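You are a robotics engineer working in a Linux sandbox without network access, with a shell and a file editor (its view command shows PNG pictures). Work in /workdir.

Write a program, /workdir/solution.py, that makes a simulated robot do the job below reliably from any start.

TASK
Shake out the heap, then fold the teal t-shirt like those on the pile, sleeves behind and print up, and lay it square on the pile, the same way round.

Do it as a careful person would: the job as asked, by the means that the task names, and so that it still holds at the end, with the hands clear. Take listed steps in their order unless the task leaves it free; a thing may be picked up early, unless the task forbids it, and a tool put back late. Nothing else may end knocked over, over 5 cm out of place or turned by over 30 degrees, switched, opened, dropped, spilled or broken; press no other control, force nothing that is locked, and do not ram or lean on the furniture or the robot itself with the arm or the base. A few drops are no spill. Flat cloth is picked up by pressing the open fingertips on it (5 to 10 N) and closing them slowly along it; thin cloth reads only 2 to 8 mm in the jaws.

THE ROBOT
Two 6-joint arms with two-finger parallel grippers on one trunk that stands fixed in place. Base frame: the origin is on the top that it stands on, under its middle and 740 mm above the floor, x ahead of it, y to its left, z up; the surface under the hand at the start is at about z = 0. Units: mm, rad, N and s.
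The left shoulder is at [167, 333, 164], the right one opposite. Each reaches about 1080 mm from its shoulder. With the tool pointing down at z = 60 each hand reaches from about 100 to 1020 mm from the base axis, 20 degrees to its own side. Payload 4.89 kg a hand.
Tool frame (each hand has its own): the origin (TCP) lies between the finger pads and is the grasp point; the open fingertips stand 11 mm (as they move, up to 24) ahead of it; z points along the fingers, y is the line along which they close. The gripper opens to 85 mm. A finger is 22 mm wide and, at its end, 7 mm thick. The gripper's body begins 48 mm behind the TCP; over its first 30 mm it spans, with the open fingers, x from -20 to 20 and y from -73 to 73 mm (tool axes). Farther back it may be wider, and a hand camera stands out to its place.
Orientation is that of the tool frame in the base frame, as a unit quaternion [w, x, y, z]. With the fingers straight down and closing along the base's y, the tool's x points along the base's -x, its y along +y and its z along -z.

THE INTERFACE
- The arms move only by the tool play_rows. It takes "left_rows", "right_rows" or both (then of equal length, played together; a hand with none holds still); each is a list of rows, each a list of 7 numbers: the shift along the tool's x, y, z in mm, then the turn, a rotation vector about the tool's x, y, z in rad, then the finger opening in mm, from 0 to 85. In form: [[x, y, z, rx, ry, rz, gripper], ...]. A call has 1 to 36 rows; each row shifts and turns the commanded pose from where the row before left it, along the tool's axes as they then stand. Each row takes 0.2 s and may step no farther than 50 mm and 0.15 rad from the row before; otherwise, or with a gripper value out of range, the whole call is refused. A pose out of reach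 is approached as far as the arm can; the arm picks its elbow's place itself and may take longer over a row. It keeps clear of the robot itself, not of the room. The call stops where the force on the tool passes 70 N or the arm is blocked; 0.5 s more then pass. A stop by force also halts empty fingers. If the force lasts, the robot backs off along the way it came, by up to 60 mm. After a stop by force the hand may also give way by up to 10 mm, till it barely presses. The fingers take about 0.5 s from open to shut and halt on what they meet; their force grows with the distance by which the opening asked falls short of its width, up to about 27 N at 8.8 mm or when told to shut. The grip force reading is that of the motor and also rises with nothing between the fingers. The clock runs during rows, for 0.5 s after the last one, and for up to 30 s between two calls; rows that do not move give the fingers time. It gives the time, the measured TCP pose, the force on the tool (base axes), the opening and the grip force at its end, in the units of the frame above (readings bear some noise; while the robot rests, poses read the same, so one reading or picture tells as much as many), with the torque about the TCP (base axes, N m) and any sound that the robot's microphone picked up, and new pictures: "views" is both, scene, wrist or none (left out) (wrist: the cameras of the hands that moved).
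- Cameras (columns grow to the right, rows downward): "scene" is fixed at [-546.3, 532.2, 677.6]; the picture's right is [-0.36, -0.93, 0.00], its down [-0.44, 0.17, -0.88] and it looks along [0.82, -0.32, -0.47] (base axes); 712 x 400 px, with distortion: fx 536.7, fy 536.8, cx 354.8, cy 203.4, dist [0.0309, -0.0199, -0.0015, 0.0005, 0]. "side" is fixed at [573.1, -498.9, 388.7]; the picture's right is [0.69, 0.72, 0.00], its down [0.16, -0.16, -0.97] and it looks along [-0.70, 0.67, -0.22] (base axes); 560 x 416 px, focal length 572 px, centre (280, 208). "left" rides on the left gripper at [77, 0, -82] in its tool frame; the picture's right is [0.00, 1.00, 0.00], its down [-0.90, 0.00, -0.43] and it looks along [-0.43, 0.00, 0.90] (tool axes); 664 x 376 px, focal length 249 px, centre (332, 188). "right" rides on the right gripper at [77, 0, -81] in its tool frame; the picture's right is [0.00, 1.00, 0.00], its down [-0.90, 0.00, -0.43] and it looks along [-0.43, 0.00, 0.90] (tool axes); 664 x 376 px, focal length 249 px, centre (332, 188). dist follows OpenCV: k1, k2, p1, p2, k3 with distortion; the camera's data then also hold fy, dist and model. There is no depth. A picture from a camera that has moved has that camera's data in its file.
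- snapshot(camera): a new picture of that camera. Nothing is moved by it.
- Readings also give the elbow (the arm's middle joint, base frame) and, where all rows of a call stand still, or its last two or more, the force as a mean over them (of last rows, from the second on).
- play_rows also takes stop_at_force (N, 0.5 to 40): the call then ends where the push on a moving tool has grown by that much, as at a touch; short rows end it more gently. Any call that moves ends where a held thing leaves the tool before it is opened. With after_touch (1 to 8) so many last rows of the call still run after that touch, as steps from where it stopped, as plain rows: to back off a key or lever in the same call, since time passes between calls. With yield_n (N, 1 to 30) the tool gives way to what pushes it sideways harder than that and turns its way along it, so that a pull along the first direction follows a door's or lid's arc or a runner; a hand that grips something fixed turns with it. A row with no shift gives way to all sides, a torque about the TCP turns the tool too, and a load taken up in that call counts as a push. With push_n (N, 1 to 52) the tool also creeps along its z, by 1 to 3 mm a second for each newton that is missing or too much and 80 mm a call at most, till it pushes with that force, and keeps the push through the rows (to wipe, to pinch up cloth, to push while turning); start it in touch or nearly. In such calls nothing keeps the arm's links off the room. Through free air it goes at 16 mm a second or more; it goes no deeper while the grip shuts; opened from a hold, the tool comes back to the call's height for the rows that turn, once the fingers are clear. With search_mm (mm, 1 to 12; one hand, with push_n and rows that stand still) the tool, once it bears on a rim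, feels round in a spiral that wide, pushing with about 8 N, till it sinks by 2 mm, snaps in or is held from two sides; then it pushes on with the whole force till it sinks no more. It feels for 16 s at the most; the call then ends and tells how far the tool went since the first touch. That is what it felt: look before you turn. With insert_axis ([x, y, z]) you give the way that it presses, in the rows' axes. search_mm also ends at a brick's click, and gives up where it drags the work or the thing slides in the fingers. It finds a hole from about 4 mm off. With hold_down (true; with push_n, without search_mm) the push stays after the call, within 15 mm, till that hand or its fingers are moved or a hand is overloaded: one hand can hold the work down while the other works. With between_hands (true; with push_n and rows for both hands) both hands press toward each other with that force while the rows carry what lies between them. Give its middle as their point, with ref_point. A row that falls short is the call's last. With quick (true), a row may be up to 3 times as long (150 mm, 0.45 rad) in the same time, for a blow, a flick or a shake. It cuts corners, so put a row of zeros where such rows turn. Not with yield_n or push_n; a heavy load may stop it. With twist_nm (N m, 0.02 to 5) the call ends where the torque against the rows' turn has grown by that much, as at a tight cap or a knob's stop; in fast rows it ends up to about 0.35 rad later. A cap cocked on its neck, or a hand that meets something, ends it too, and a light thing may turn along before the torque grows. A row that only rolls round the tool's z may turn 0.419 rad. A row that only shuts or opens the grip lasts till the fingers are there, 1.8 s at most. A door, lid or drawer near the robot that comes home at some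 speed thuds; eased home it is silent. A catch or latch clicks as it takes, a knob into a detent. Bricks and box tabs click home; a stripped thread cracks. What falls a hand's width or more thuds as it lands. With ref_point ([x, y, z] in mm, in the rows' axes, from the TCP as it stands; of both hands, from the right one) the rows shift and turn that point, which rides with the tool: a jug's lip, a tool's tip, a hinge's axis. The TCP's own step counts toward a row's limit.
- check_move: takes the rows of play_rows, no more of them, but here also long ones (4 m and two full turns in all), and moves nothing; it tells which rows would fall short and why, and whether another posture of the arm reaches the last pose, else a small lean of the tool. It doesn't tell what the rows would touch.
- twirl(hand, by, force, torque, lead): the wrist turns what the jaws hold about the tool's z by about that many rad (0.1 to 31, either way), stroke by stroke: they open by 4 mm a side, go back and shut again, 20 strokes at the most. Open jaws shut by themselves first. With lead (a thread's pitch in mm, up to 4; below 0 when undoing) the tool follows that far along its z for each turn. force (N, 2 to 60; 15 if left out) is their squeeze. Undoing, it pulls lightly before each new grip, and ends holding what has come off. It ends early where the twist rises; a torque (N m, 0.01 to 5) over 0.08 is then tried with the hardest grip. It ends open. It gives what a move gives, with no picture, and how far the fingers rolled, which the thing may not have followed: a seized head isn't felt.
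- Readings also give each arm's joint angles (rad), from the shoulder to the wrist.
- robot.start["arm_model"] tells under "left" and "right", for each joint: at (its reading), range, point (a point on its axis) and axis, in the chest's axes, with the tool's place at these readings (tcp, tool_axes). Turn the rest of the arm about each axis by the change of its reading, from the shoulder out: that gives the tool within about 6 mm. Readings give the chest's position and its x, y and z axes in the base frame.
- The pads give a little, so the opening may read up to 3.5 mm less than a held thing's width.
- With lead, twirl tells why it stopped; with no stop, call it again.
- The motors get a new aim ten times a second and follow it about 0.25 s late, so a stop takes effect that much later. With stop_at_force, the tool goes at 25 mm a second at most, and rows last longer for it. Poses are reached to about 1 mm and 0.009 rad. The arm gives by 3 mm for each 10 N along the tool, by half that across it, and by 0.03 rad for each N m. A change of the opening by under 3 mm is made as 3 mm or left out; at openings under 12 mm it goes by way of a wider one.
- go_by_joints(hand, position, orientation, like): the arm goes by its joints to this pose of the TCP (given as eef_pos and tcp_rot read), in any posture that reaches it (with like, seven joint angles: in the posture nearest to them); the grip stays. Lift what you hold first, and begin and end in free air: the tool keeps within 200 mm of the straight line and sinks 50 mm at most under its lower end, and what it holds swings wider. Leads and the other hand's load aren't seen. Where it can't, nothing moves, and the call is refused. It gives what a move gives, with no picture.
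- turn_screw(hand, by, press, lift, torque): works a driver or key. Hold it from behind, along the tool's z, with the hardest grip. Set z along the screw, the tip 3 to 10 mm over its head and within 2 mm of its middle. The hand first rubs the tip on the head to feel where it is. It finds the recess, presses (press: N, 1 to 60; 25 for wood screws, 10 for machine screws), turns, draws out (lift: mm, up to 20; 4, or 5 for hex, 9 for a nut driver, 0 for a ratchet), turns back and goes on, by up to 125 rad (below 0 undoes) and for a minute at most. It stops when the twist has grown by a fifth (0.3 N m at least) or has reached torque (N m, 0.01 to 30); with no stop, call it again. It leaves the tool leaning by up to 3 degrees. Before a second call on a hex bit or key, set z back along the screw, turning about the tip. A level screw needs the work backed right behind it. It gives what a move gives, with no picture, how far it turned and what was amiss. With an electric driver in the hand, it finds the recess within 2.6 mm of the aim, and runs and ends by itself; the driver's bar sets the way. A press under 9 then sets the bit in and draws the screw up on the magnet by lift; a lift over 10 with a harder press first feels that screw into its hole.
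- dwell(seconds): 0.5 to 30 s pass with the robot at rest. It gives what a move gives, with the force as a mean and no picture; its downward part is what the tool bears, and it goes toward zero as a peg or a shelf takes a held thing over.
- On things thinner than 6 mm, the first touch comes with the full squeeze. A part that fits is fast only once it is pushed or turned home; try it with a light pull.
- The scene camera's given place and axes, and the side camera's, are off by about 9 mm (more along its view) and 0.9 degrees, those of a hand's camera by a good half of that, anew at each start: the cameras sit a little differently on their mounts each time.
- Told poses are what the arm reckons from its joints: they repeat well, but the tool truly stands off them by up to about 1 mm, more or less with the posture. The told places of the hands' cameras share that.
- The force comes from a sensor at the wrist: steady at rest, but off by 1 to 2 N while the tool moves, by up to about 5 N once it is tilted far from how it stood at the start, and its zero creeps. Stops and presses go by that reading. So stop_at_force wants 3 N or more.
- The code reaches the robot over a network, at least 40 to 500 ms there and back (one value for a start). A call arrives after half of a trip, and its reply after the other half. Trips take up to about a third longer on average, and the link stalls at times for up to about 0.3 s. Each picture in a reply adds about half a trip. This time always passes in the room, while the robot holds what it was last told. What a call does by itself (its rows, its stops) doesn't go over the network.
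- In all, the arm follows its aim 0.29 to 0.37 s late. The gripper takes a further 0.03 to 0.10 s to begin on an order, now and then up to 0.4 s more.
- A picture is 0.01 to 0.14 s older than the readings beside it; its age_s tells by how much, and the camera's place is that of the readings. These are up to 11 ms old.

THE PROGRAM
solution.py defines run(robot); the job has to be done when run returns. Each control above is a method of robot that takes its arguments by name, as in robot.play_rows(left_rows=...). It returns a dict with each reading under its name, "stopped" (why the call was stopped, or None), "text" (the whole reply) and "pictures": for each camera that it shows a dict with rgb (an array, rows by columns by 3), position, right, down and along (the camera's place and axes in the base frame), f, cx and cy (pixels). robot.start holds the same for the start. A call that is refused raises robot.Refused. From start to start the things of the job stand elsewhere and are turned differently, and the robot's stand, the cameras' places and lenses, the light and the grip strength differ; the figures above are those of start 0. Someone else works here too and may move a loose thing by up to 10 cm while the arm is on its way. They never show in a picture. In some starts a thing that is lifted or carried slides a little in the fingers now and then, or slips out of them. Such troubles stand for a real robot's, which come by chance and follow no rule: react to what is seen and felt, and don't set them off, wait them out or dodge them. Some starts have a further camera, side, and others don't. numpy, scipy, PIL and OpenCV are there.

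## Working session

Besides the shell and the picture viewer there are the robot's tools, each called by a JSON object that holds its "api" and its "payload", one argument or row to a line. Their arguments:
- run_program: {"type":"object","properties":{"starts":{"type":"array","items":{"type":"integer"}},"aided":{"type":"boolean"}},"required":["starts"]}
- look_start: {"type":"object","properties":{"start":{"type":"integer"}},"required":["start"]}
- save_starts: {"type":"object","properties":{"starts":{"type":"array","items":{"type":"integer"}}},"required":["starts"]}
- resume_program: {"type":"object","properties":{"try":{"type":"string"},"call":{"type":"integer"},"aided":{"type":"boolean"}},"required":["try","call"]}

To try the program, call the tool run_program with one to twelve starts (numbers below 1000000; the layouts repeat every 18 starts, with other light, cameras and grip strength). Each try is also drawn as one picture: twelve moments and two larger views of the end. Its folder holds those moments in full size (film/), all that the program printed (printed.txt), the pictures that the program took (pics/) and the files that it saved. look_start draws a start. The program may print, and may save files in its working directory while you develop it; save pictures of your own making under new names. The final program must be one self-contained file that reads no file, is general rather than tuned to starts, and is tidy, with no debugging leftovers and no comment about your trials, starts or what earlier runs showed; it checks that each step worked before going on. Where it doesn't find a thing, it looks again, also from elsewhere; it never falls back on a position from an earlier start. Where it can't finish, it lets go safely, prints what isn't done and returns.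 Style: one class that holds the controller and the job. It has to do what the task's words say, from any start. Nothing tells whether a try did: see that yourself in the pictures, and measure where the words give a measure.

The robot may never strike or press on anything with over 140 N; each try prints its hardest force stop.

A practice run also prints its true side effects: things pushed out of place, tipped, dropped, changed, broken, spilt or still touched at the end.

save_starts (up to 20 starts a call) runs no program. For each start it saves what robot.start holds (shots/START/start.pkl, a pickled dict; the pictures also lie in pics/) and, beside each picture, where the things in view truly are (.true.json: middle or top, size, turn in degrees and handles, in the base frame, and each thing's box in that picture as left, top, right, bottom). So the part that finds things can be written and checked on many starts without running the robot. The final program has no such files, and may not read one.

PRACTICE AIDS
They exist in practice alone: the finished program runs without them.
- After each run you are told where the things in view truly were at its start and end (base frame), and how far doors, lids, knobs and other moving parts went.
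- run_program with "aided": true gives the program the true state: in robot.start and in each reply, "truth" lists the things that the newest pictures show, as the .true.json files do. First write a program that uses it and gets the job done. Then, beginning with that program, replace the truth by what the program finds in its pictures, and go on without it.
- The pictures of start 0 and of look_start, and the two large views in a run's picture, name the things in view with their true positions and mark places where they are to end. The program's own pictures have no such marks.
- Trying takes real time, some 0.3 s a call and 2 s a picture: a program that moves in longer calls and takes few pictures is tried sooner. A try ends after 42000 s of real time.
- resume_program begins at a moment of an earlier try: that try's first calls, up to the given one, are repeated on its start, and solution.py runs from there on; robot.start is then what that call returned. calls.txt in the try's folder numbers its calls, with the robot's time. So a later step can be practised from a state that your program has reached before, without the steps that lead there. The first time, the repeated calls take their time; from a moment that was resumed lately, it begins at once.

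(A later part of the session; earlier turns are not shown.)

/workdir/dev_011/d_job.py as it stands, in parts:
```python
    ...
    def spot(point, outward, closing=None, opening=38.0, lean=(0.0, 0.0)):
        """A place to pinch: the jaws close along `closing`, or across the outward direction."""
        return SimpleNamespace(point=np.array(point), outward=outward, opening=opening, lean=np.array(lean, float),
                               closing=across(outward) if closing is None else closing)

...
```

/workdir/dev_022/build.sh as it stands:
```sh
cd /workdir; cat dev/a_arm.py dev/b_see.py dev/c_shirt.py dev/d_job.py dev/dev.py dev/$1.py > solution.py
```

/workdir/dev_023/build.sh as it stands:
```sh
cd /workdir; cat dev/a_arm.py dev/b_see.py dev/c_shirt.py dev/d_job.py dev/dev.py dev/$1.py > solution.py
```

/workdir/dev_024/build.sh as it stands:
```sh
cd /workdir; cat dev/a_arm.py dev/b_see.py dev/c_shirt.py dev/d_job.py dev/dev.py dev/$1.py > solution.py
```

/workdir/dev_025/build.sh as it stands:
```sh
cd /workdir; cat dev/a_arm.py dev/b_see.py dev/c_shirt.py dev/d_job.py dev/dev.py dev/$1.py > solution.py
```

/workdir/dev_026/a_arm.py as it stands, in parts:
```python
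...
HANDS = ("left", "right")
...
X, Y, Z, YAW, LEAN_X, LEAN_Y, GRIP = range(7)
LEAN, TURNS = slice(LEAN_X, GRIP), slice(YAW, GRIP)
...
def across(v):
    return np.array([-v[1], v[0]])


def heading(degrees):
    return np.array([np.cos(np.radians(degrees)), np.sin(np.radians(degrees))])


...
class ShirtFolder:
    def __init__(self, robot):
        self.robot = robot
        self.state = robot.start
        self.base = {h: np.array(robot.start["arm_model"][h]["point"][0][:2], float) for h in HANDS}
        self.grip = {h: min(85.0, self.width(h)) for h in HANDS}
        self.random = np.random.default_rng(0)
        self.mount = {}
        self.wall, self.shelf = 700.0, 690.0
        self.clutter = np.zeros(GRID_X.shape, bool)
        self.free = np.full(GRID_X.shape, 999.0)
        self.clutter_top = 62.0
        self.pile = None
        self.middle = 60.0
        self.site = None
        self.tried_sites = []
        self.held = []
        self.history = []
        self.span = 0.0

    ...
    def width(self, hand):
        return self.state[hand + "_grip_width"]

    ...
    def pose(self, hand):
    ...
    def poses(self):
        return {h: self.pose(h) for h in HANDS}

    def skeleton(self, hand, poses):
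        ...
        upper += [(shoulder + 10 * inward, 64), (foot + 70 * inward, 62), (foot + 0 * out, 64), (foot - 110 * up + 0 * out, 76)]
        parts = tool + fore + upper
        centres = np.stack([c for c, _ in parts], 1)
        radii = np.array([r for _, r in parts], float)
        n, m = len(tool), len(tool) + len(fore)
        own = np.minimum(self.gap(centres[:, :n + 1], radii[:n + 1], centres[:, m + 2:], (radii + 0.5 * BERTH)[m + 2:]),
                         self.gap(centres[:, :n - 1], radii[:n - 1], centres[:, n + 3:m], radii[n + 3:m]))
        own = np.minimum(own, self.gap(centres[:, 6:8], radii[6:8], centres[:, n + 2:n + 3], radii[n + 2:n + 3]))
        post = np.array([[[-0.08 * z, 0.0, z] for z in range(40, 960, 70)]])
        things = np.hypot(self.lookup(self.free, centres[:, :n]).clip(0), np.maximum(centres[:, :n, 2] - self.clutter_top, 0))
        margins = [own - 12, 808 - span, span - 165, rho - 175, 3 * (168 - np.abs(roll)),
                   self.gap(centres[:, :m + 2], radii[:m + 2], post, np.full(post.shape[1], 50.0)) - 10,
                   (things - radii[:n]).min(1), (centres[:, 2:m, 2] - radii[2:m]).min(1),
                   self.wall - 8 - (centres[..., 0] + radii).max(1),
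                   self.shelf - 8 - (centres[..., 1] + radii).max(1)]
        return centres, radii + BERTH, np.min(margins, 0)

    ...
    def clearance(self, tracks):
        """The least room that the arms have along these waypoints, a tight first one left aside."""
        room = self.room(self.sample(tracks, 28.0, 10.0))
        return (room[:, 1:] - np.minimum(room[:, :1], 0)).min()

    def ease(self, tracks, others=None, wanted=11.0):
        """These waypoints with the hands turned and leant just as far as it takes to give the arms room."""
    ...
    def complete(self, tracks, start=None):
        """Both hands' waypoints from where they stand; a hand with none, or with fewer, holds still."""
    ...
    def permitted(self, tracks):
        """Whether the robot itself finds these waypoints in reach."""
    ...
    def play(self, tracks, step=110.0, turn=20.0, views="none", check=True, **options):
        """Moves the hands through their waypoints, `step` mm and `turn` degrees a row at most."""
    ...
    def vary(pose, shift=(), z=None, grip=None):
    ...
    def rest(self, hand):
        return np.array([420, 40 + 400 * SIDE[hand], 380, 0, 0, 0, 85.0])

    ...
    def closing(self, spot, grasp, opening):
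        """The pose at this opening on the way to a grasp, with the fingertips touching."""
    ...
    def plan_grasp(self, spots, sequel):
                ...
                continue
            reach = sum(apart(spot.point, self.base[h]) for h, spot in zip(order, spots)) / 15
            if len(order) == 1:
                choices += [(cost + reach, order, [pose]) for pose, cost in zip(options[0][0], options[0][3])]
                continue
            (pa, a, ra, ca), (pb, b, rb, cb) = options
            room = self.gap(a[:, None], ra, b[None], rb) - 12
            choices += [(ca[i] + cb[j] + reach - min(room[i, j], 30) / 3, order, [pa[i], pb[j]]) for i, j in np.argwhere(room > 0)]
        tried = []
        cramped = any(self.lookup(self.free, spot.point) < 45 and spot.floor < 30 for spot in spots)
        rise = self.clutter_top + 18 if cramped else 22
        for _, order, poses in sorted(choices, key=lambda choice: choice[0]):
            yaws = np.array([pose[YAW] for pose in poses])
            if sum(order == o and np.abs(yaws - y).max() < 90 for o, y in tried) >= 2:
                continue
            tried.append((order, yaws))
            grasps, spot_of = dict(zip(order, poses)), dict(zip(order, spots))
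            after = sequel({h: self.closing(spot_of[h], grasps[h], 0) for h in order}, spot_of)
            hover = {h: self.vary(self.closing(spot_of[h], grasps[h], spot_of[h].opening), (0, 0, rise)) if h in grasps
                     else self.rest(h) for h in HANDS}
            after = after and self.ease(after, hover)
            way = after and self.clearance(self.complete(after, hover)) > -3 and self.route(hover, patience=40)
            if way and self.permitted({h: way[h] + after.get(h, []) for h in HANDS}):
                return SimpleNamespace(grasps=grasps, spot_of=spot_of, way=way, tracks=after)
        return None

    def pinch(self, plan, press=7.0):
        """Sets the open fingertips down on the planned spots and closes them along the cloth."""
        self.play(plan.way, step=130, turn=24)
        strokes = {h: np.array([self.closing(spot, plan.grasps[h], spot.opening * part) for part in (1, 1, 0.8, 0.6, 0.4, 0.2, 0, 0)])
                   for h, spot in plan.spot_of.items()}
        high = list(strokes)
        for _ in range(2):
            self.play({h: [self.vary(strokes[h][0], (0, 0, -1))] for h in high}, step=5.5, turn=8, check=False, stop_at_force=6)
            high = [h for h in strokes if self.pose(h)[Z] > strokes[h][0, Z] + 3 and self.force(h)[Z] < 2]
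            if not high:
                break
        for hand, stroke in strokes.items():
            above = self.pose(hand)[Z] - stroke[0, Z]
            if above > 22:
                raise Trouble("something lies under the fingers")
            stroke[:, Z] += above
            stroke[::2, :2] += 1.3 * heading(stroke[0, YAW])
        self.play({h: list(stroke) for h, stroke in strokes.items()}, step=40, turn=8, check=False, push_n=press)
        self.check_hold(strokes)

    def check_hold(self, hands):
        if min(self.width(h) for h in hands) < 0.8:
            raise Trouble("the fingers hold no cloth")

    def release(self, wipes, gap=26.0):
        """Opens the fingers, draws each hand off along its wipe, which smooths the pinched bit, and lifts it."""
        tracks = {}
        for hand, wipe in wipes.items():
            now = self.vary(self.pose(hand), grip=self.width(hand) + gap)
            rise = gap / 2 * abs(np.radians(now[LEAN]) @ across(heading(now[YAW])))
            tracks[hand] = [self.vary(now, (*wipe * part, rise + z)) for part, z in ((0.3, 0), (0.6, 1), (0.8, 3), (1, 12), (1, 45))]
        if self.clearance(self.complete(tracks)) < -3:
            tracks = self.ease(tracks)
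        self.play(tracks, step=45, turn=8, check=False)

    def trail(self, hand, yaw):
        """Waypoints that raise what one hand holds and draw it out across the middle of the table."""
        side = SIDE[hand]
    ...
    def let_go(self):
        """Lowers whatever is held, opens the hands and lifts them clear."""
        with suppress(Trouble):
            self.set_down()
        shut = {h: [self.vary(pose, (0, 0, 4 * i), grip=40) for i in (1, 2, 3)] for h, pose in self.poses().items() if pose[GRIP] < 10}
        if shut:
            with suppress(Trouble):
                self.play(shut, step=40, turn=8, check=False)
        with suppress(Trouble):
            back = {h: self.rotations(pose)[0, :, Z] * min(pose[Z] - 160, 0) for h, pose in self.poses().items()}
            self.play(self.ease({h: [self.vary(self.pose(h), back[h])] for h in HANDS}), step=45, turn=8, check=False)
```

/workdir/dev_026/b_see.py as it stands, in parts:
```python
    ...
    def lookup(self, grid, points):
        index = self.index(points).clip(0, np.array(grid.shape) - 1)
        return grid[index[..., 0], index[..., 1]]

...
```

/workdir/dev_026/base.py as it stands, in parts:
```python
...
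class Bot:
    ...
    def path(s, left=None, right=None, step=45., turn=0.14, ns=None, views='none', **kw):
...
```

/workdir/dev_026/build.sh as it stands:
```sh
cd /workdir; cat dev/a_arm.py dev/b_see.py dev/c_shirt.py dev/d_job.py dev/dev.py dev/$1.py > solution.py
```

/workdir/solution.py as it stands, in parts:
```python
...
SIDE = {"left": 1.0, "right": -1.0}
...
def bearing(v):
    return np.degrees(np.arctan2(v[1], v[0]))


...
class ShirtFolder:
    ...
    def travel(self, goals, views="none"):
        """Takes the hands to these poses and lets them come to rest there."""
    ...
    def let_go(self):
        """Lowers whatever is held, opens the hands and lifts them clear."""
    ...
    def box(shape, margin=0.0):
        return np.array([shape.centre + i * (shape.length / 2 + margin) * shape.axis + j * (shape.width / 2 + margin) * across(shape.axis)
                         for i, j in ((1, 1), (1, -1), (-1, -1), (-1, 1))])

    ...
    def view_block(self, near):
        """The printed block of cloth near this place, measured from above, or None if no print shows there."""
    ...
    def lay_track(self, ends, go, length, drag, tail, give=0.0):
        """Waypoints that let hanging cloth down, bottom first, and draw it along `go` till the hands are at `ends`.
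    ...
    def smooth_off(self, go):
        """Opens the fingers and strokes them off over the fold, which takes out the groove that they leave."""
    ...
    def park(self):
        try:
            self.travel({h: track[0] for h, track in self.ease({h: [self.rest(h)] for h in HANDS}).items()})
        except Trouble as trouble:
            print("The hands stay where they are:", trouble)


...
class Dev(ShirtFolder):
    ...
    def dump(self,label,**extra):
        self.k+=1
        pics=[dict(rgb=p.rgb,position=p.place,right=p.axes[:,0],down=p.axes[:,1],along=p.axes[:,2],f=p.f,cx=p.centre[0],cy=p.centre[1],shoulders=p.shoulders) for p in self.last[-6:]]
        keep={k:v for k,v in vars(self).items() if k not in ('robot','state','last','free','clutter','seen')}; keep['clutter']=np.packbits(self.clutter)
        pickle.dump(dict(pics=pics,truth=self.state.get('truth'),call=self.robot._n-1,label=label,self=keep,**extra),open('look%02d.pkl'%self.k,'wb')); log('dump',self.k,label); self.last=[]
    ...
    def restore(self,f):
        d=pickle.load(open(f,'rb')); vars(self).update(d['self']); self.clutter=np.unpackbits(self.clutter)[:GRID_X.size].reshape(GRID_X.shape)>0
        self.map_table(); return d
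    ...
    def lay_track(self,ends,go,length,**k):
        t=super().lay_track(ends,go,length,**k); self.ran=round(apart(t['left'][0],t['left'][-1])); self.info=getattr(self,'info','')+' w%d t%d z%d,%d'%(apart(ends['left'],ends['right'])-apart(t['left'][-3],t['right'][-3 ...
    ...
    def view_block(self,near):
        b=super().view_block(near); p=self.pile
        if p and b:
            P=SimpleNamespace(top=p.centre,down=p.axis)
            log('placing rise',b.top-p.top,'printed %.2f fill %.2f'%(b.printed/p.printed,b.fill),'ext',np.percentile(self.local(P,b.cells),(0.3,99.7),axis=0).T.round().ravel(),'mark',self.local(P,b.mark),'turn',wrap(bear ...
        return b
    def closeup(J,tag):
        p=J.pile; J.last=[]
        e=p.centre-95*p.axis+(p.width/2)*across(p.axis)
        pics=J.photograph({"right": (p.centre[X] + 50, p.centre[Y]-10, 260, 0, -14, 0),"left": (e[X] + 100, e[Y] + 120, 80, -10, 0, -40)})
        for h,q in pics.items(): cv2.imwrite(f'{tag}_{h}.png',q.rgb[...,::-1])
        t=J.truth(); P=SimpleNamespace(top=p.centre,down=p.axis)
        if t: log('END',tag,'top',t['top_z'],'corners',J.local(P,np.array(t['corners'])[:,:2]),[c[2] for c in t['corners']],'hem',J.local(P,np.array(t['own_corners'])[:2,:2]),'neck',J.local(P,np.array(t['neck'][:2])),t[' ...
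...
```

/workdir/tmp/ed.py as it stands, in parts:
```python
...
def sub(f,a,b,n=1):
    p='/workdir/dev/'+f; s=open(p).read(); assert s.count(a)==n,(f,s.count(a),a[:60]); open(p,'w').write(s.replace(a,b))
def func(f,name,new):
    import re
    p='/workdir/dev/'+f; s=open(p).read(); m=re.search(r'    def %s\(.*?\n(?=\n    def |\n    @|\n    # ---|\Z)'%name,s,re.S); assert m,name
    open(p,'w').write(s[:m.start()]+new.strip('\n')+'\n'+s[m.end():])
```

View /workdir/tmp/m.png

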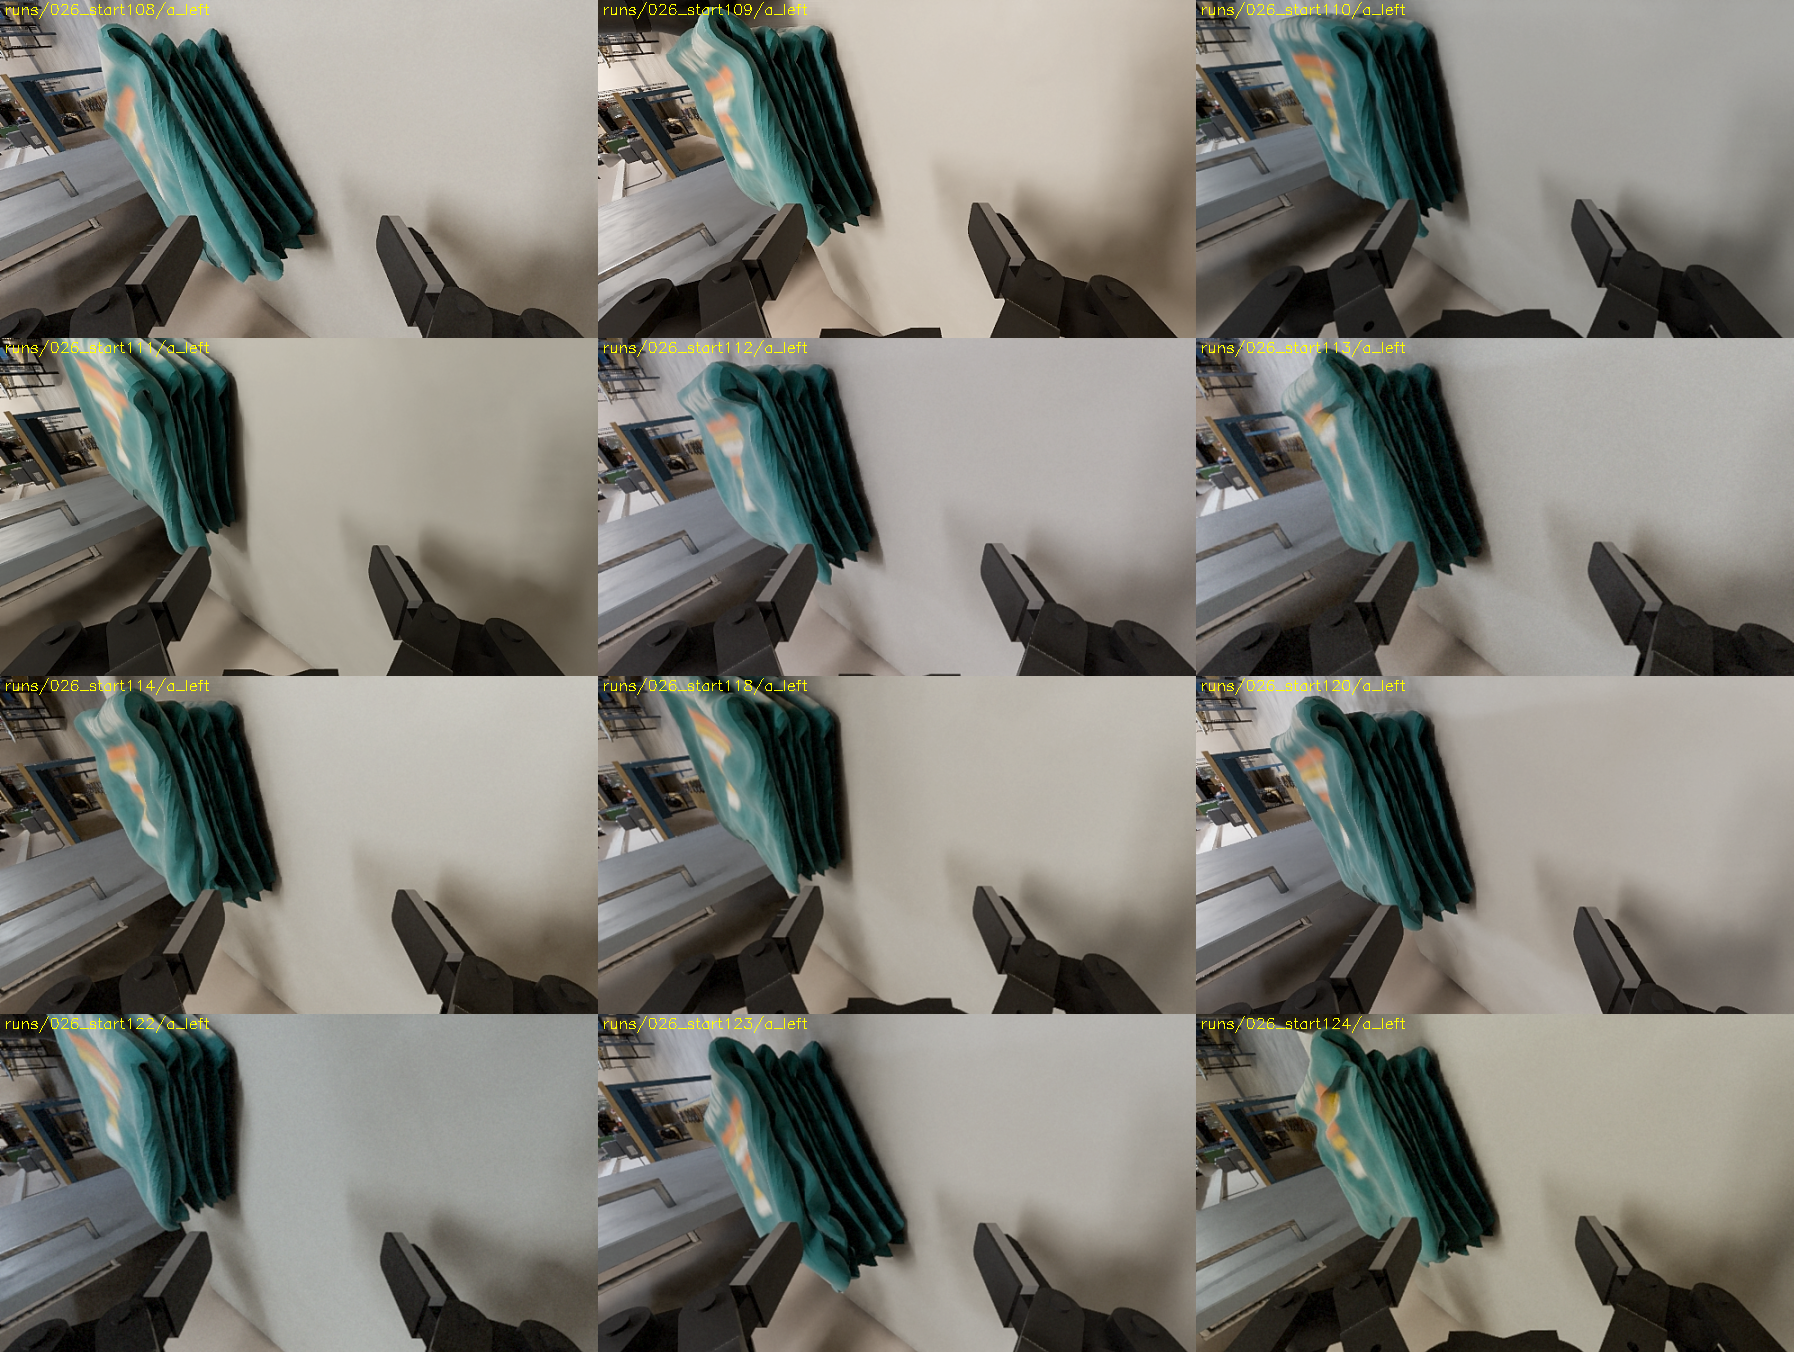

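```bash
cd /workdir; for d in runs/02[346]_start*; do echo "$d $(grep '^LEAN' $d/log.txt | tail -1) | $(grep '^placing' $d/log.txt | tail -1 | cut -c9-) | $(grep -B4 '^dump.* end' $d/log.txt | grep '^#' | tail -1 | cut -c1-22) $(grep '^END a' $d/log.txt | sed 's/corners.*hem/hem/' | cut -c7-)"; done | grep -v "LEAN  |" | cut -c6-250; tail -32 runs/026_start113/log.txt | grep -v '^   T' | cut -c1-250
```

```text
023_start72 LEAN -10 | rise 24.7 printed 1.12 fill 0.99 growth [-2.9, 13.6] shift [6.2, 0.6] mark [13.4, -10.6] turn 0.8 | #228 t=446.8 w=6240  l top 96.0 hem [[119.1, 71.4], [115.2, -60.1]] neck [116.5, 2.2] 63.0
023_start74 LEAN -15 | rise 24.7 printed 1.16 fill 0.99 growth [-3.8, 4.7] shift [7.5, -0.3] mark [15.5, -9.3] turn -0.7 | #303 t=584.4 w=7126  l top 98.0 hem [[121.2, 57.4], [122.3, -71.2]] neck [115.9, -2.3] 66.0
023_start75  |  |  
023_start76 LEAN 30 | rise 26.4 printed 0.89 fill 0.99 growth [6.2, 2.5] shift [-4.5, -5.0] mark [15.8, -18.2] turn 0.1 | #256 t=514.9 w=6650  l top 101.0 hem [[98.8, 54.1], [91.5, -43.5]] neck [109.2, -20.5] 64.0
023_start77 LEAN 25 | rise 23.2 printed 1.06 fill 0.99 growth [10.7, 4.8] shift [0.8, -4.2] mark [22.6, -16.5] turn 1.7 | #146 t=263.3 w=4037  l top 97.0 hem [[97.0, 63.8], [100.0, -71.3]] neck [120.5, -2.7] 59.0
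023_start79 LEAN 30 | rise 22.0 printed 1.07 fill 0.96 growth [1.0, 18.4] shift [-3.1, 3.5] mark [7.5, -18.7] turn 0.9 | #172 t=332.5 w=4662  l top 96.0 hem [[104.1, 88.2], [81.7, -70.8]] neck [103.8, -7.6] 65.0
023_start82 LEAN 30 | rise 23.7 printed 1.03 fill 0.95 growth [-4.8, 6.8] shift [0.9, -4.3] mark [20.2, -22.1] turn -3.8 | #216 t=375.1 w=5732  l top 97.0 hem [[116.2, 48.8], [103.7, -86.3]] neck [106.2, -26.4] 64.0
023_start84 LEAN 15 | rise 25.2 printed 1.07 fill 0.96 growth [7.9, 8.6] shift [4.3, -0.8] mark [26.6, 0.4] turn 2.4 | #159 t=301.5 w=4422  l top 93.0 hem [[105.9, 57.6], [104.3, -69.6]] neck [120.1, 5.2] 59.0
023_start86  | rise -0.0 printed 0.99 fill 0.99 growth [-1.0, -0.1] shift [-0.4, -0.1] mark [-0.0, -0.2] turn -1.8 | #204 t=359.5 w=5144  l 
023_start87 LEAN 0 | rise 22.7 printed 1.13 fill 0.97 growth [-6.5, 17.8] shift [3.9, -0.4] mark [16.0, -11.0] turn 2.4 | #240 t=475.1 w=6438  l top 100.0 hem [[101.2, 71.2], [122.1, -78.1]] neck [112.9, 5.1] 64.0
023_start88 LEAN 30 | rise 23.4 printed 1.05 fill 0.98 growth [10.5, 24.0] shift [-3.0, -3.1] mark [22.2, -6.9] turn 2.1 | #162 t=299.8 w=4548  l top 96.0 hem [[108.3, 78.9], [96.9, -90.6]] neck [115.1, 1.6] 65.0
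023_start89 LEAN 30 | rise 23.0 printed 1.05 fill 1.00 growth [6.3, 13.8] shift [-0.2, 1.4] mark [23.6, -8.4] turn -0.4 | #179 t=293.0 w=4434  l top 95.0 hem [[96.5, 67.1], [107.4, -68.6]] neck [113.1, -9.7] 64.0
024_start100  | rise -0.5 printed 0.99 fill 0.99 ext [-116.0, 116.0, -102.0, 102.0] mark [-74.2, 7.4] turn 0.0 |  
024_start101 LEAN 30 | rise 0.2 printed 1.00 fill 0.98 ext [-116.0, 115.0, -101.0, 102.0] mark [-72.2, 8.2] turn -0.0 | #196 t=409.7 w=4361  l top 100.0 hem [[90.1, 51.5], [91.8, -75.5]] neck [110.2, 1.2] 64.0
024_start103 LEAN 30 | rise -1.0 printed 1.00 fill 0.99 ext [-116.0, 115.0, -103.0, 103.0] mark [-74.3, 5.3] turn -0.0 | #215 t=378.4 w=4236  l top 96.0 hem [[100.9, 64.2], [94.2, -49.7]] neck [98.8, 17.3] 68.0
024_start104  | rise 0.1 printed 1.00 fill 0.98 ext [-116.0, 116.0, -102.0, 102.0] mark [-82.3, 5.5] turn 0.6 |  
024_start107 LEAN 30 | rise -0.3 printed 1.00 fill 0.98 ext [-115.0, 114.0, -101.0, 101.0] mark [-74.4, 4.7] turn 0.3 | #201 t=338.8 w=4206  l top 96.0 hem [[109.5, 59.6], [91.1, -60.0]] neck [95.1, 14.4] 69.0
024_start90 LEAN -5 | rise 0.6 printed 1.01 fill 0.99 ext [-115.0, 115.0, -101.0, 102.0] mark [-72.3, 7.1] turn -0.4 | #155 t=291.2 w=3564  l top 98.0 hem [[114.7, 51.1], [117.2, -77.4]] neck [113.7, 13.2] 65.0
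024_start91 LEAN 30 | rise 1.4 printed 1.01 fill 0.99 ext [-116.0, 114.0, -100.0, 102.0] mark [-75.2, 6.4] turn 2.1 | #166 t=340.1 w=3860  l top 94.0 hem [[94.6, 51.9], [86.0, -66.5]] neck [109.5, 2.4] 64.0
024_start93 LEAN -20 | rise 26.6 printed 1.09 fill 1.00 ext [-114.0, 119.0, -105.0, 110.0] mark [-68.7, 4.1] turn 0.5 | #265 t=477.3 w=5159  l top 93.0 hem [[121.0, 60.4], [121.0, -62.6]] neck [108.0, 1.3] 72.0
024_start96  | rise 0.0 printed 1.00 fill 0.98 ext [-116.0, 116.0, -101.0, 101.0] mark [-72.9, 8.5] turn 0.8 |  
024_start97 LEAN 30 | rise 0.1 printed 0.99 fill 0.98 ext [-115.0, 115.0, -102.0, 101.0] mark [-72.6, 6.9] turn 1.6 | #155 t=268.9 w=3397  l top 99.0 hem [[109.7, 88.2], [81.7, -66.4]] neck [110.5, 14.8] 64.0
024_start98 LEAN 30 | rise 1.1 printed 0.99 fill 0.99 ext [-119.0, 114.0, -102.0, 102.0] mark [-76.4, 10.4] turn -1.6 | #122 t=213.0 w=2766  l top 100.0 hem [[114.3, 57.4], [91.7, -59.5]] neck [102.6, -0.5] 67.0
024_start99 LEAN 30 | rise -0.1 printed 1.00 fill 0.99 ext [-117.0, 116.0, -102.0, 101.0] mark [-74.2, 8.9] turn -1.8 | #158 t=289.2 w=3429  l top 98.0 hem [[94.3, 92.5], [87.2, -75.4]] neck [113.4, 8.8] 64.0
026_start108 LEAN -5 | rise 25.0 printed 1.11 fill 0.99 ext [-113.0, 120.0, -103.0, 108.0] mark [-66.2, -0.1] turn 3.2 | #462 t=810.5 w=8537  l top 98.0 hem [[117.8, 68.6], [120.1, -56.7]] neck [109.8, 5.6] 67.0
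026_start109 LEAN 30 | rise 23.9 printed 0.97 fill 0.96 ext [-127.0, 115.0, -111.0, 111.0] mark [-57.4, 3.5] turn -0.0 | #152 t=266.9 w=4341  l top 96.0 hem [[89.0, 82.0], [84.0, -77.0]] neck [104.0, 5.0] 64.0
026_start110 LEAN -15 | rise 24.4 printed 1.09 fill 0.98 ext [-112.0, 124.0, -104.0, 108.0] mark [-57.6, 3.8] turn 1.4 | #241 t=477.5 w=6226  l top 95.0 hem [[122.8, 70.7], [122.4, -57.8]] neck [116.7, 2.3] 68.0
026_start111 LEAN -20 | rise 22.3 printed 1.13 fill 0.97 ext [-112.0, 129.0, -120.0, 111.0] mark [-58.3, -1.6] turn -2.6 | #397 t=623.2 w=6712  l top 90.0 hem [[133.3, 73.8], [120.7, -82.3]] neck [119.9, -11.2] 68.0
026_start112 LEAN 30 | rise 24.6 printed 1.03 fill 0.99 ext [-117.0, 119.0, -103.0, 110.0] mark [-54.5, 4.9] turn 3.7 | #172 t=316.5 w=4842  l top 102.0 hem [[89.7, 67.8], [91.8, -59.3]] neck [118.1, 15.5] 60.0
026_start113 LEAN 25 | rise 25.6 printed 0.92 fill 0.98 ext [-118.0, 114.0, -105.0, 113.0] mark [-70.3, 3.0] turn -1.1 | #176 t=338.2 w=4909  l top 99.0 hem [[105.7, 54.9], [100.2, -73.1]] neck [106.8, 10.8] 76.0
026_start114 LEAN 30 | rise 26.0 printed 1.00 fill 0.94 ext [-123.0, 113.0, -107.0, 104.0] mark [-59.6, 0.0] turn -1.6 | #279 t=484.7 w=6063  l top 108.0 hem [[92.6, 47.0], [70.8, -88.3]] neck [96.6, -0.8] 65.0
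026_start118 LEAN 30 | rise 23.9 printed 1.01 fill 0.95 ext [-117.0, 124.0, -107.0, 110.0] mark [-57.0, -4.8] turn -0.6 | #558 t=810.7 w=8390  l top 92.0 hem [[109.8, 56.2], [110.7, -64.7]] neck [117.4, 9.3] 67.0
026_start120 LEAN 20 | rise 23.5 printed 1.07 fill 0.98 ext [-117.0, 117.0, -111.0, 101.0] mark [-66.0, 0.9] turn 0.7 | #146 t=326.4 w=4524  l top 92.0 hem [[103.0, 46.0], [110.0, -48.0]] neck [111.0, -1.0] 66.0
026_start122 LEAN -20 | rise 25.5 printed 1.06 fill 0.97 ext [-109.0, 127.0, -109.0, 102.0] mark [-50.3, 2.1] turn -3.3 | #195 t=377.7 w=5088  l top 98.0 hem [[118.9, 59.4], [114.3, -60.8]] neck [119.9, -10.9] 64.0
026_start123 LEAN -5 | rise 27.8 printed 1.05 fill 0.97 ext [-109.0, 117.0, -102.0, 108.0] mark [-50.9, 12.8] turn 2.3 | #161 t=321.6 w=4746  l top 106.0 hem [[117.0, 58.9], [103.6, -66.3]] neck [111.2, 13.8] 65.0
026_start124 LEAN 30 | rise 26.6 printed 1.02 fill 0.98 ext [-122.0, 112.0, -97.0, 110.0] mark [-74.0, 3.6] turn 1.8 | #338 t=666.0 w=7390  l top 98.0 hem [[109.7, 60.9], [101.3, -50.1]] neck [96.6, 16.4] 70.0
>> put_on_pile
LEAN 25
PINCH ('left', [401, 129, 0, -109, 0, 0, 0]) ('right', [347, -19, 0, 71, 0, 0, 0])
#165 t=315.5 w=4381  l:[421.3,120.9,26.4,-109.1,-9.6,3.0] F[0,0.3,-0.3] M[-0.05,0.03,0.0] g43.5 r:[367.3,-25.9,26.9,71,-10,2.9] F[0.1,0,-0.2] M[0.01,-0.02,0.0] g43.5
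#166 t=317.4 w=4424  l:[421.2,121.7,3.5,-109.1,-9.9,3.5] F[-0.3,-0.6,1.7] M[0.03,0.03,0.02] g43.5 r:[366.6,-26,2.9,71,-9.5,3.4] F[0.2,-0.1,2.2] M[0.05,0.05,0.0] g43.5
#167 t=320.0 w=4520  l:[410.3,124.6,6.8,-109,-17,5.8] F[-0.1,-0.9,6.3] M[0.03,0.17,0.02] g8.0 r:[357,-22.8,6.2,70.7,-17.1,6.2] F[-0.1,0.4,7.7] M[0.06,0.1,-0.02] g8.0
#168 t=322.6 w=4600  l:[262.7,176.4,304.7,-109.4,-21.2,2.1] F[-0.3,0.1,-1.4] M[-0.03,0.03,0.01] g7.2 r:[210.5,30.4,305.6,71.1,-21.6,2.0] F[0,-1,-0.9] M[0.15,-0.03,-0.08] g7.2
#169 t=325.4 w=4674  l:[339.9,-44,309.1,-97.8,-23.3,0.9] F[-0.5,-0.1,-1.0] M[-0.03,-0.01,-0.03] g7.2 r:[314.2,-198.5,309.1,81.8,-23.4,1.1] F[-0.2,0.2,0.3] M[-0.02,-0.11,-0.07] g7.2
run 220 of 205  w0 t45 z100,100
#171 t=328.0 w=4745  l:[508.8,-269.6,307.6,-87.9,-14.3,-15.7] F[-0.6,-0.2,-0.1] M[-0.01,-0.07,-0.02] g7.2 r:[516.4,-423.4,309.3,90.7,-24.6,3.4] F[-0.8,-0.3,-0.2] M[0.06,-0.16,-0.11] g7.2
#172 t=331.4 w=4847  l:[292,-273.2,81,-86.8,-24.2,-1.1] F[1,-0.3,-0.1] M[-0.03,0.04,-0.02] g7.2 r:[296.1,-428.4,80.3,92.9,-24.7,-0.5] F[1.3,0,1.4] M[0.03,-0.05,-0.1] g7.2
#173 t=334.2 w=4905  l:[265.6,-274.5,109,-86.9,-31,-1.2] F[-0.3,0.1,-1.5] M[0,0.1,-0.01] g27.2 r:[269.5,-428.4,109.9,92.9,-31.4,-0.6] F[0,-0.9,-0.3] M[0.11,0.01,-0.09] g27.2
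#174 t=335.6 w=4906  l:[292.1,-273.4,152.7,-86.8,-30.9,-1.3] F[-0.8,0,-1.5] M[0.02,0.05,-0.01] g27.2 r:[295.7,-428.3,152.6,92.9,-31.4,-0.6] F[0.2,-1,-0.1] M[0.14,0.03,-0.11] g27.2
#176 t=338.2 w=4909  l:[488.8,-19.4,420.4,-0.2,-17.8,-13.8] F[-1.3,-0.2,-0.1] M[0.03,-0.16,0.03] g84.8 r:[487.8,-347,419.9,0.2,-17.9,-0.2] F[0.3,-0.2,-0.4] M[0.03,0.07,0.0] g85.2
placing rise 25.6 printed 0.92 fill 0.98 ext [-118.0, 114.0, -105.0, 113.0] mark [-70.3, 3.0] turn -1.1
dump 14 end
RESULT None
#178 t=341.2 w=4912  l:[375,-128.6,80.9,-10.1,-0.2,-39.8] F[-0.9,-0.2,2.1] M[0.24,-0.13,0.06] g84.8 r:[423.2,-357.7,260.1,0.2,-14.1,-0.0] F[-0.3,-0.1,-0.1] M[0.01,-0.06,0.02] g85.2
END a top 99.0 corners [[-117.3, -97.9], [98.7, -98.0], [89.8, 112.2], [-113.6, 95.1]] [81.0, 91.0, 79.0, 80.0] hem [[105.7, 54.9], [100.2, -73.1]] neck [106.8, 10.8] 76.0
#180 t=344.4 w=4915  l:[418.6,441.6,376.9,0,0.1,-0.3] F[0.2,-0.1,0.1] M[0,0.02,0.0] g84.8 r:[419.8,-360.3,380.3,-0.1,0.2,-0.2] F[0.3,-0.1,-0.2] M[0.02,0.02,-0.01] g85.2
```

```bash
cd /workdir; cat tmp/ed.py; cat > tmp/e28.py <<'EOF'
import sys; sys.path.insert(0,'/workdir/tmp')
from ed import *
A,D='a_arm.py','d_job.py'
sub(A,"for z in range(40, 960, 70)]])","for z in range(0, 960, 55)]])")
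sub(A,"self.lookup(self.free, centres[:, :n]).clip(0), np.maximum(centres[:, :n, 2] - self.clutter_top, 0))","self.lookup(self.free, centres[:, :m]).clip(0), np.maximum(centres[:, :m, 2] - self.clutter_top, 0))")
sub(A,"(things - radii[:n]).min(1)","(things - radii[:m]).min(1)")
sub(A,'''        tried = []
        cramped =''','''        if choices and max(self.grip.values()) > 30:
            # The robot checks a move with the fingers as they stand now.
            self.play({h: [self.vary(pose, grip=26)] for h, pose in self.poses().items()}, step=40, turn=8, check=False)
        tried = []
        cramped =''')
sub(A,'''            hover = {h: self.vary(self.closing(spot_of[h], grasps[h], spot_of[h].opening), (0, 0, rise)) if h in grasps
                     else self.rest(h) for h in HANDS}
''','''            touch = {h: self.closing(spot_of[h], grasps[h], spot_of[h].opening) for h in order}
            hover = {h: self.vary(touch[h], (0, 0, rise)) if h in touch else self.rest(h) for h in HANDS}
''')
sub(A,"self.permitted({h: way[h] + after.get(h, []) for h in HANDS})","self.permitted({h: way[h] + ([touch[h], *after[h]] if h in touch else []) for h in HANDS})")
sub(A,"return SimpleNamespace(grasps=grasps, spot_of=spot_of, way=way, tracks=after)","return SimpleNamespace(grasps=grasps, spot_of=spot_of, way=way, tracks=after)")
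sub(A,'''        self.check_hold(strokes)

    def check_hold(self, hands):
        if min(self.width(h) for h in hands) < 0.8:
''','''        self.gripping = [h for h, spot in plan.spot_of.items() if spot.layers != 1]
        self.check_hold()

    def check_hold(self):
        """Makes sure that what was last pinched is still there; a single layer is too thin to be felt."""
        if any(self.width(h) < 0.8 for h in self.gripping):
''')
sub(A,"        self.held = []\n","        self.gripping = []\n        self.held = []\n")
func(A,'release','''    def release(self, wipes, gap=26.0):
        """Opens the fingers, draws each hand off along its wipe, which smooths the pinched bit, and lifts it.

        Where there is no room for the wipe, it is left out or goes the other way.
        """
        choices = [{}, {}, {}]
        for (tracks, share), (hand, wipe) in itertools.product(zip(choices, (1, 0, -1)), wipes.items()):
            now = self.vary(self.pose(hand), grip=self.width(hand) + gap)
            rise = gap / 2 * abs(np.radians(now[LEAN]) @ across(heading(now[YAW])))
            tracks[hand] = [self.vary(now, (*wipe * share * part, rise + z)) for part, z in ((0.3, 0), (0.6, 1), (0.8, 3), (1, 12), (1, 45))]
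        choices.insert(1, self.ease(choices[0], wanted=2))
        self.play(max(choices, key=lambda tracks: min(self.clearance(self.complete(tracks)), -3)), step=45, turn=8, check=False)
''')
sub(A,"shut = {h: [self.vary(pose, (0, 0, 4 * i), grip=40) for i in (1, 2, 3)] for h, pose in self.poses().items() if pose[GRIP] < 10}",
 "shut = {h: [self.vary(pose, (0, 0, z), grip=grip) for z, grip in ((8, 0), (11, 40), (14, 40))]\n                for h, pose in self.poses().items() if pose[GRIP] < 10}")
import re
s=open('/workdir/dev/d_job.py').read(); s=re.sub(r'check_hold\(\w+\)','check_hold()',s); open('/workdir/dev/d_job.py','w').write(s)
EOF
python3 tmp/e28.py; grep -n "check_hold" dev/[a-d]_*.py; sed -n 171,173p runs/026_start113/calls.txt
```

```text
import sys
def sub(f,a,b,n=1):
    p='/workdir/dev/'+f; s=open(p).read(); assert s.count(a)==n,(f,s.count(a),a[:60]); open(p,'w').write(s.replace(a,b))
def func(f,name,new):
    import re
    p='/workdir/dev/'+f; s=open(p).read(); m=re.search(r'    def %s\(.*?\n(?=\n    def |\n    @|\n    # ---|\Z)'%name,s,re.S); assert m,name
    open(p,'w').write(s[:m.start()]+new.strip('\n')+'\n'+s[m.end():])
dev/a_arm.py:435:        self.check_hold()
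dev/a_arm.py:437:    def check_hold(self):
dev/d_job.py:7:        self.check_hold()
dev/d_job.py:65:        self.check_hold()
dev/d_job.py:89:        self.check_hold()
dev/d_job.py:249:        self.check_hold()
dev/d_job.py:343:        self.check_hold()
dev/d_job.py:348:        self.check_hold()
171 328.0 s play_rows
172 331.4 s play_rows
173 334.2 s play_rows
```

```bash
cd /workdir; cat > dev/x7.py <<'EOF'
def status(J,tag):
    J.last=[]; J.view_block(J.pile.centre); J.dump('end',lines=[J.box(J.pile)]); J.closeup(tag)
def stroke(J,u,by,force=3):
    p=J.pile; ax=p.axis
    tr={h:[[*(p.centre+u*ax+SIDE[h]*66*across(ax)),p.top+z,bearing(ax)-90*SIDE[h],0,0,14] for z in (42,8)] for h in HANDS}
    tr=J.ease(tr); J.travel({h:t[0] for h,t in tr.items()})
    J.play({h:[J.vary(t[0],z=p.top+8)] for h,t in tr.items()},step=4,turn=8,check=False,stop_at_force=force)
    J.play({h:[J.vary(q,(*(ax*by*k),z)) for k,z in ((0.5,0),(1,0),(1.1,8),(1.1,40))] for h,q in J.poses().items()},step=30,turn=8,check=False)
def run(robot):
    J=Dev(robot); J.restore('/workdir/runs/026_start113/look13.pkl'); J.grip={h:0 for h in HANDS}; J.gripping=HANDS
    go=-J.pile.axis
    ends={'left':np.array([292,-273.2,J.pile.top+21,-86.8,*(25*go),0]),'right':np.array([296,-428.4,J.pile.top+21,92.9,*(25*go),0])}
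    tracks=J.lay_track(ends,go,205,drag=15,tail=45)
    J.play({h:t[1:] for h,t in tracks.items()},step=42,turn=12)
    J.smooth_off(go); J.let_go(); status(J,'a')
    stroke(J,-35,14); status(J,'b')
    J.park()
EOF
sh dev/build.sh x7; python3 -c "import ast;ast.parse(open('solution.py').read())"; sh dev/build.sh x1; time python3 tmp/dry3.py kafbp 0,3,10,16; sh dev/build.sh x7
```

```text
s 0 site [162. 140.] -6 free 5 4 AK: rl0/0 w24 t0 z82,82>11/15 go174[390] unfold: lr0/0>11/16 AF: lr0/0 w0 t70 z82,82>0/0 go0[417] unfold: rl0/0>6/4 >site: rl0/0 w24 t0 z82,82>12/18 go174[390] fold+1: lr0/22>21/28 fold-1: rl22/0>20/19 half: lr0/0>18/14 pile: lr0/0 w0 t45 z101,101 L-10 0,-10,0|0,-10,0 0,0,0|0,0,0 r28[218]
s 3 site [130. 260.] -30 free 23 162 AK: rl0/0 w0 t70 z43,82>0/0 go150[376] unfold: lr0/0>14/13 AF: lr0/0 w0 t70 z82,43>0/0 go0[416] unfold: rl0/0>6/4 >site: rl0/0 w0 t70 z43,82>0/0 go150[376] fold+1: lr22/0>19/19 fold-1: rl0/6>22/10 half: lr0/0>24/14 pile: lr0/0 w0 t45 z99,99 L-20 0,-19,0|0,-18,3 0,0,0|0,0,3 r30[217]
s 10 site [170. 124.] -30 free 24 90 AK: rl0/0 w0 t68 z42,82>0/1 go150[391] unfold: lr0/0>7/10 AF: lr0/0 w0 t70 z82,43>0/0 go0[406] unfold: rl0/0>4/6 >site: rl0/0 w0 t18 z82,20>6/4 go-166[376] fold+1: rl6/21>20/20 fold-1: rl0/0>19/19 half: lr0/0>19/19 pile: lr0/0 w0 t44 z98,98 L30 1,27,4|6,26,7 -4,30,6|4,38,14 r3[218]
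s 16 site [178. 140.] -20 free 21 36 AK: rl0/0 w0 t31 z26,82>2/4 go160[391] unfold: lr0/0>6/14 AF: lr0/0 w0 t70 z43,43>0/0 go0[408] unfold: rl0/0>3/5 >site: rl0/0 w0 t31 z26,82>2/4 go160[391] fold+1: lr22/0>20/19 fold-1: rl22/0>20/19 half: lr0/0>8/8 pile: lr0/0 w0 t45 z102,102 L30 0,30,0|0,29,0 -2,39,-2|3,42,5 r0[218]
real	0m23.295s
user	0m21.986s
sys	0m1.414s
```

{"api": "resume_program", "payload": {
  "try": "026_start113",
  "call": 171,
  "aided": true
}}

```text
start 113: the program ran to its end; ended at 359 s after 18 calls; force stops 0; side effects: none; picture: runs/029_start113/film.png
truly, at the start (base frame, mm): teal t-shirt middle [176.0, 40.0, 35.0], its own corners (two of the hem, then the upper outer ends) [[257.0, 35.0, 2.0], [181.0, 17.0, 1.0], [159.0, 138.0, 1.0], [237.0, -33.0, 3.0]], the middle of its top edge [85.0, 93.0, 2.0], 17% lying open; washing tub middle [337.0, 472.0, 30.0], turned 9.0 degrees; boxed spool middle [490.0, 850.0, 315.0], turned 0.0 degrees; boxed spool middle [660.0, 852.0, 315.0], turned 0.0 degrees; folded teal t-shirt middle [372.0, -346.0, 52.0], turned -90.0 degrees; folded teal t-shirt middle [384.0, -346.0, 31.0], turned -89.0 degrees
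truly, at the end (base frame, mm): teal t-shirt middle [367.0, -346.0, 75.0], its own corners (two of the hem, then the upper outer ends) [[495.0, -279.0, 73.0], [475.0, -416.0, 70.0], [410.0, -313.0, 69.0], [380.0, -366.0, 72.0]], the middle of its top edge [480.0, -336.0, 69.0], 27% lying open; folded teal t-shirt middle [372.0, -346.0, 52.0], turned -90.0 degrees; folded teal t-shirt middle [384.0, -346.0, 31.0], turned -89.0 degrees; folded teal t-shirt middle [375.0, -343.0, 10.0], turned -91.0 degrees; washing tub middle [337.0, 472.0, 30.0], turned 9.0 degrees; boxed spool middle [490.0, 850.0, 315.0], turned 0.0 degrees; boxed spool middle [405.0, 857.0, 315.0], turned 0.0 degrees; boxed spool middle [320.0, 853.0, 315.0], turned 0.0 degrees
```

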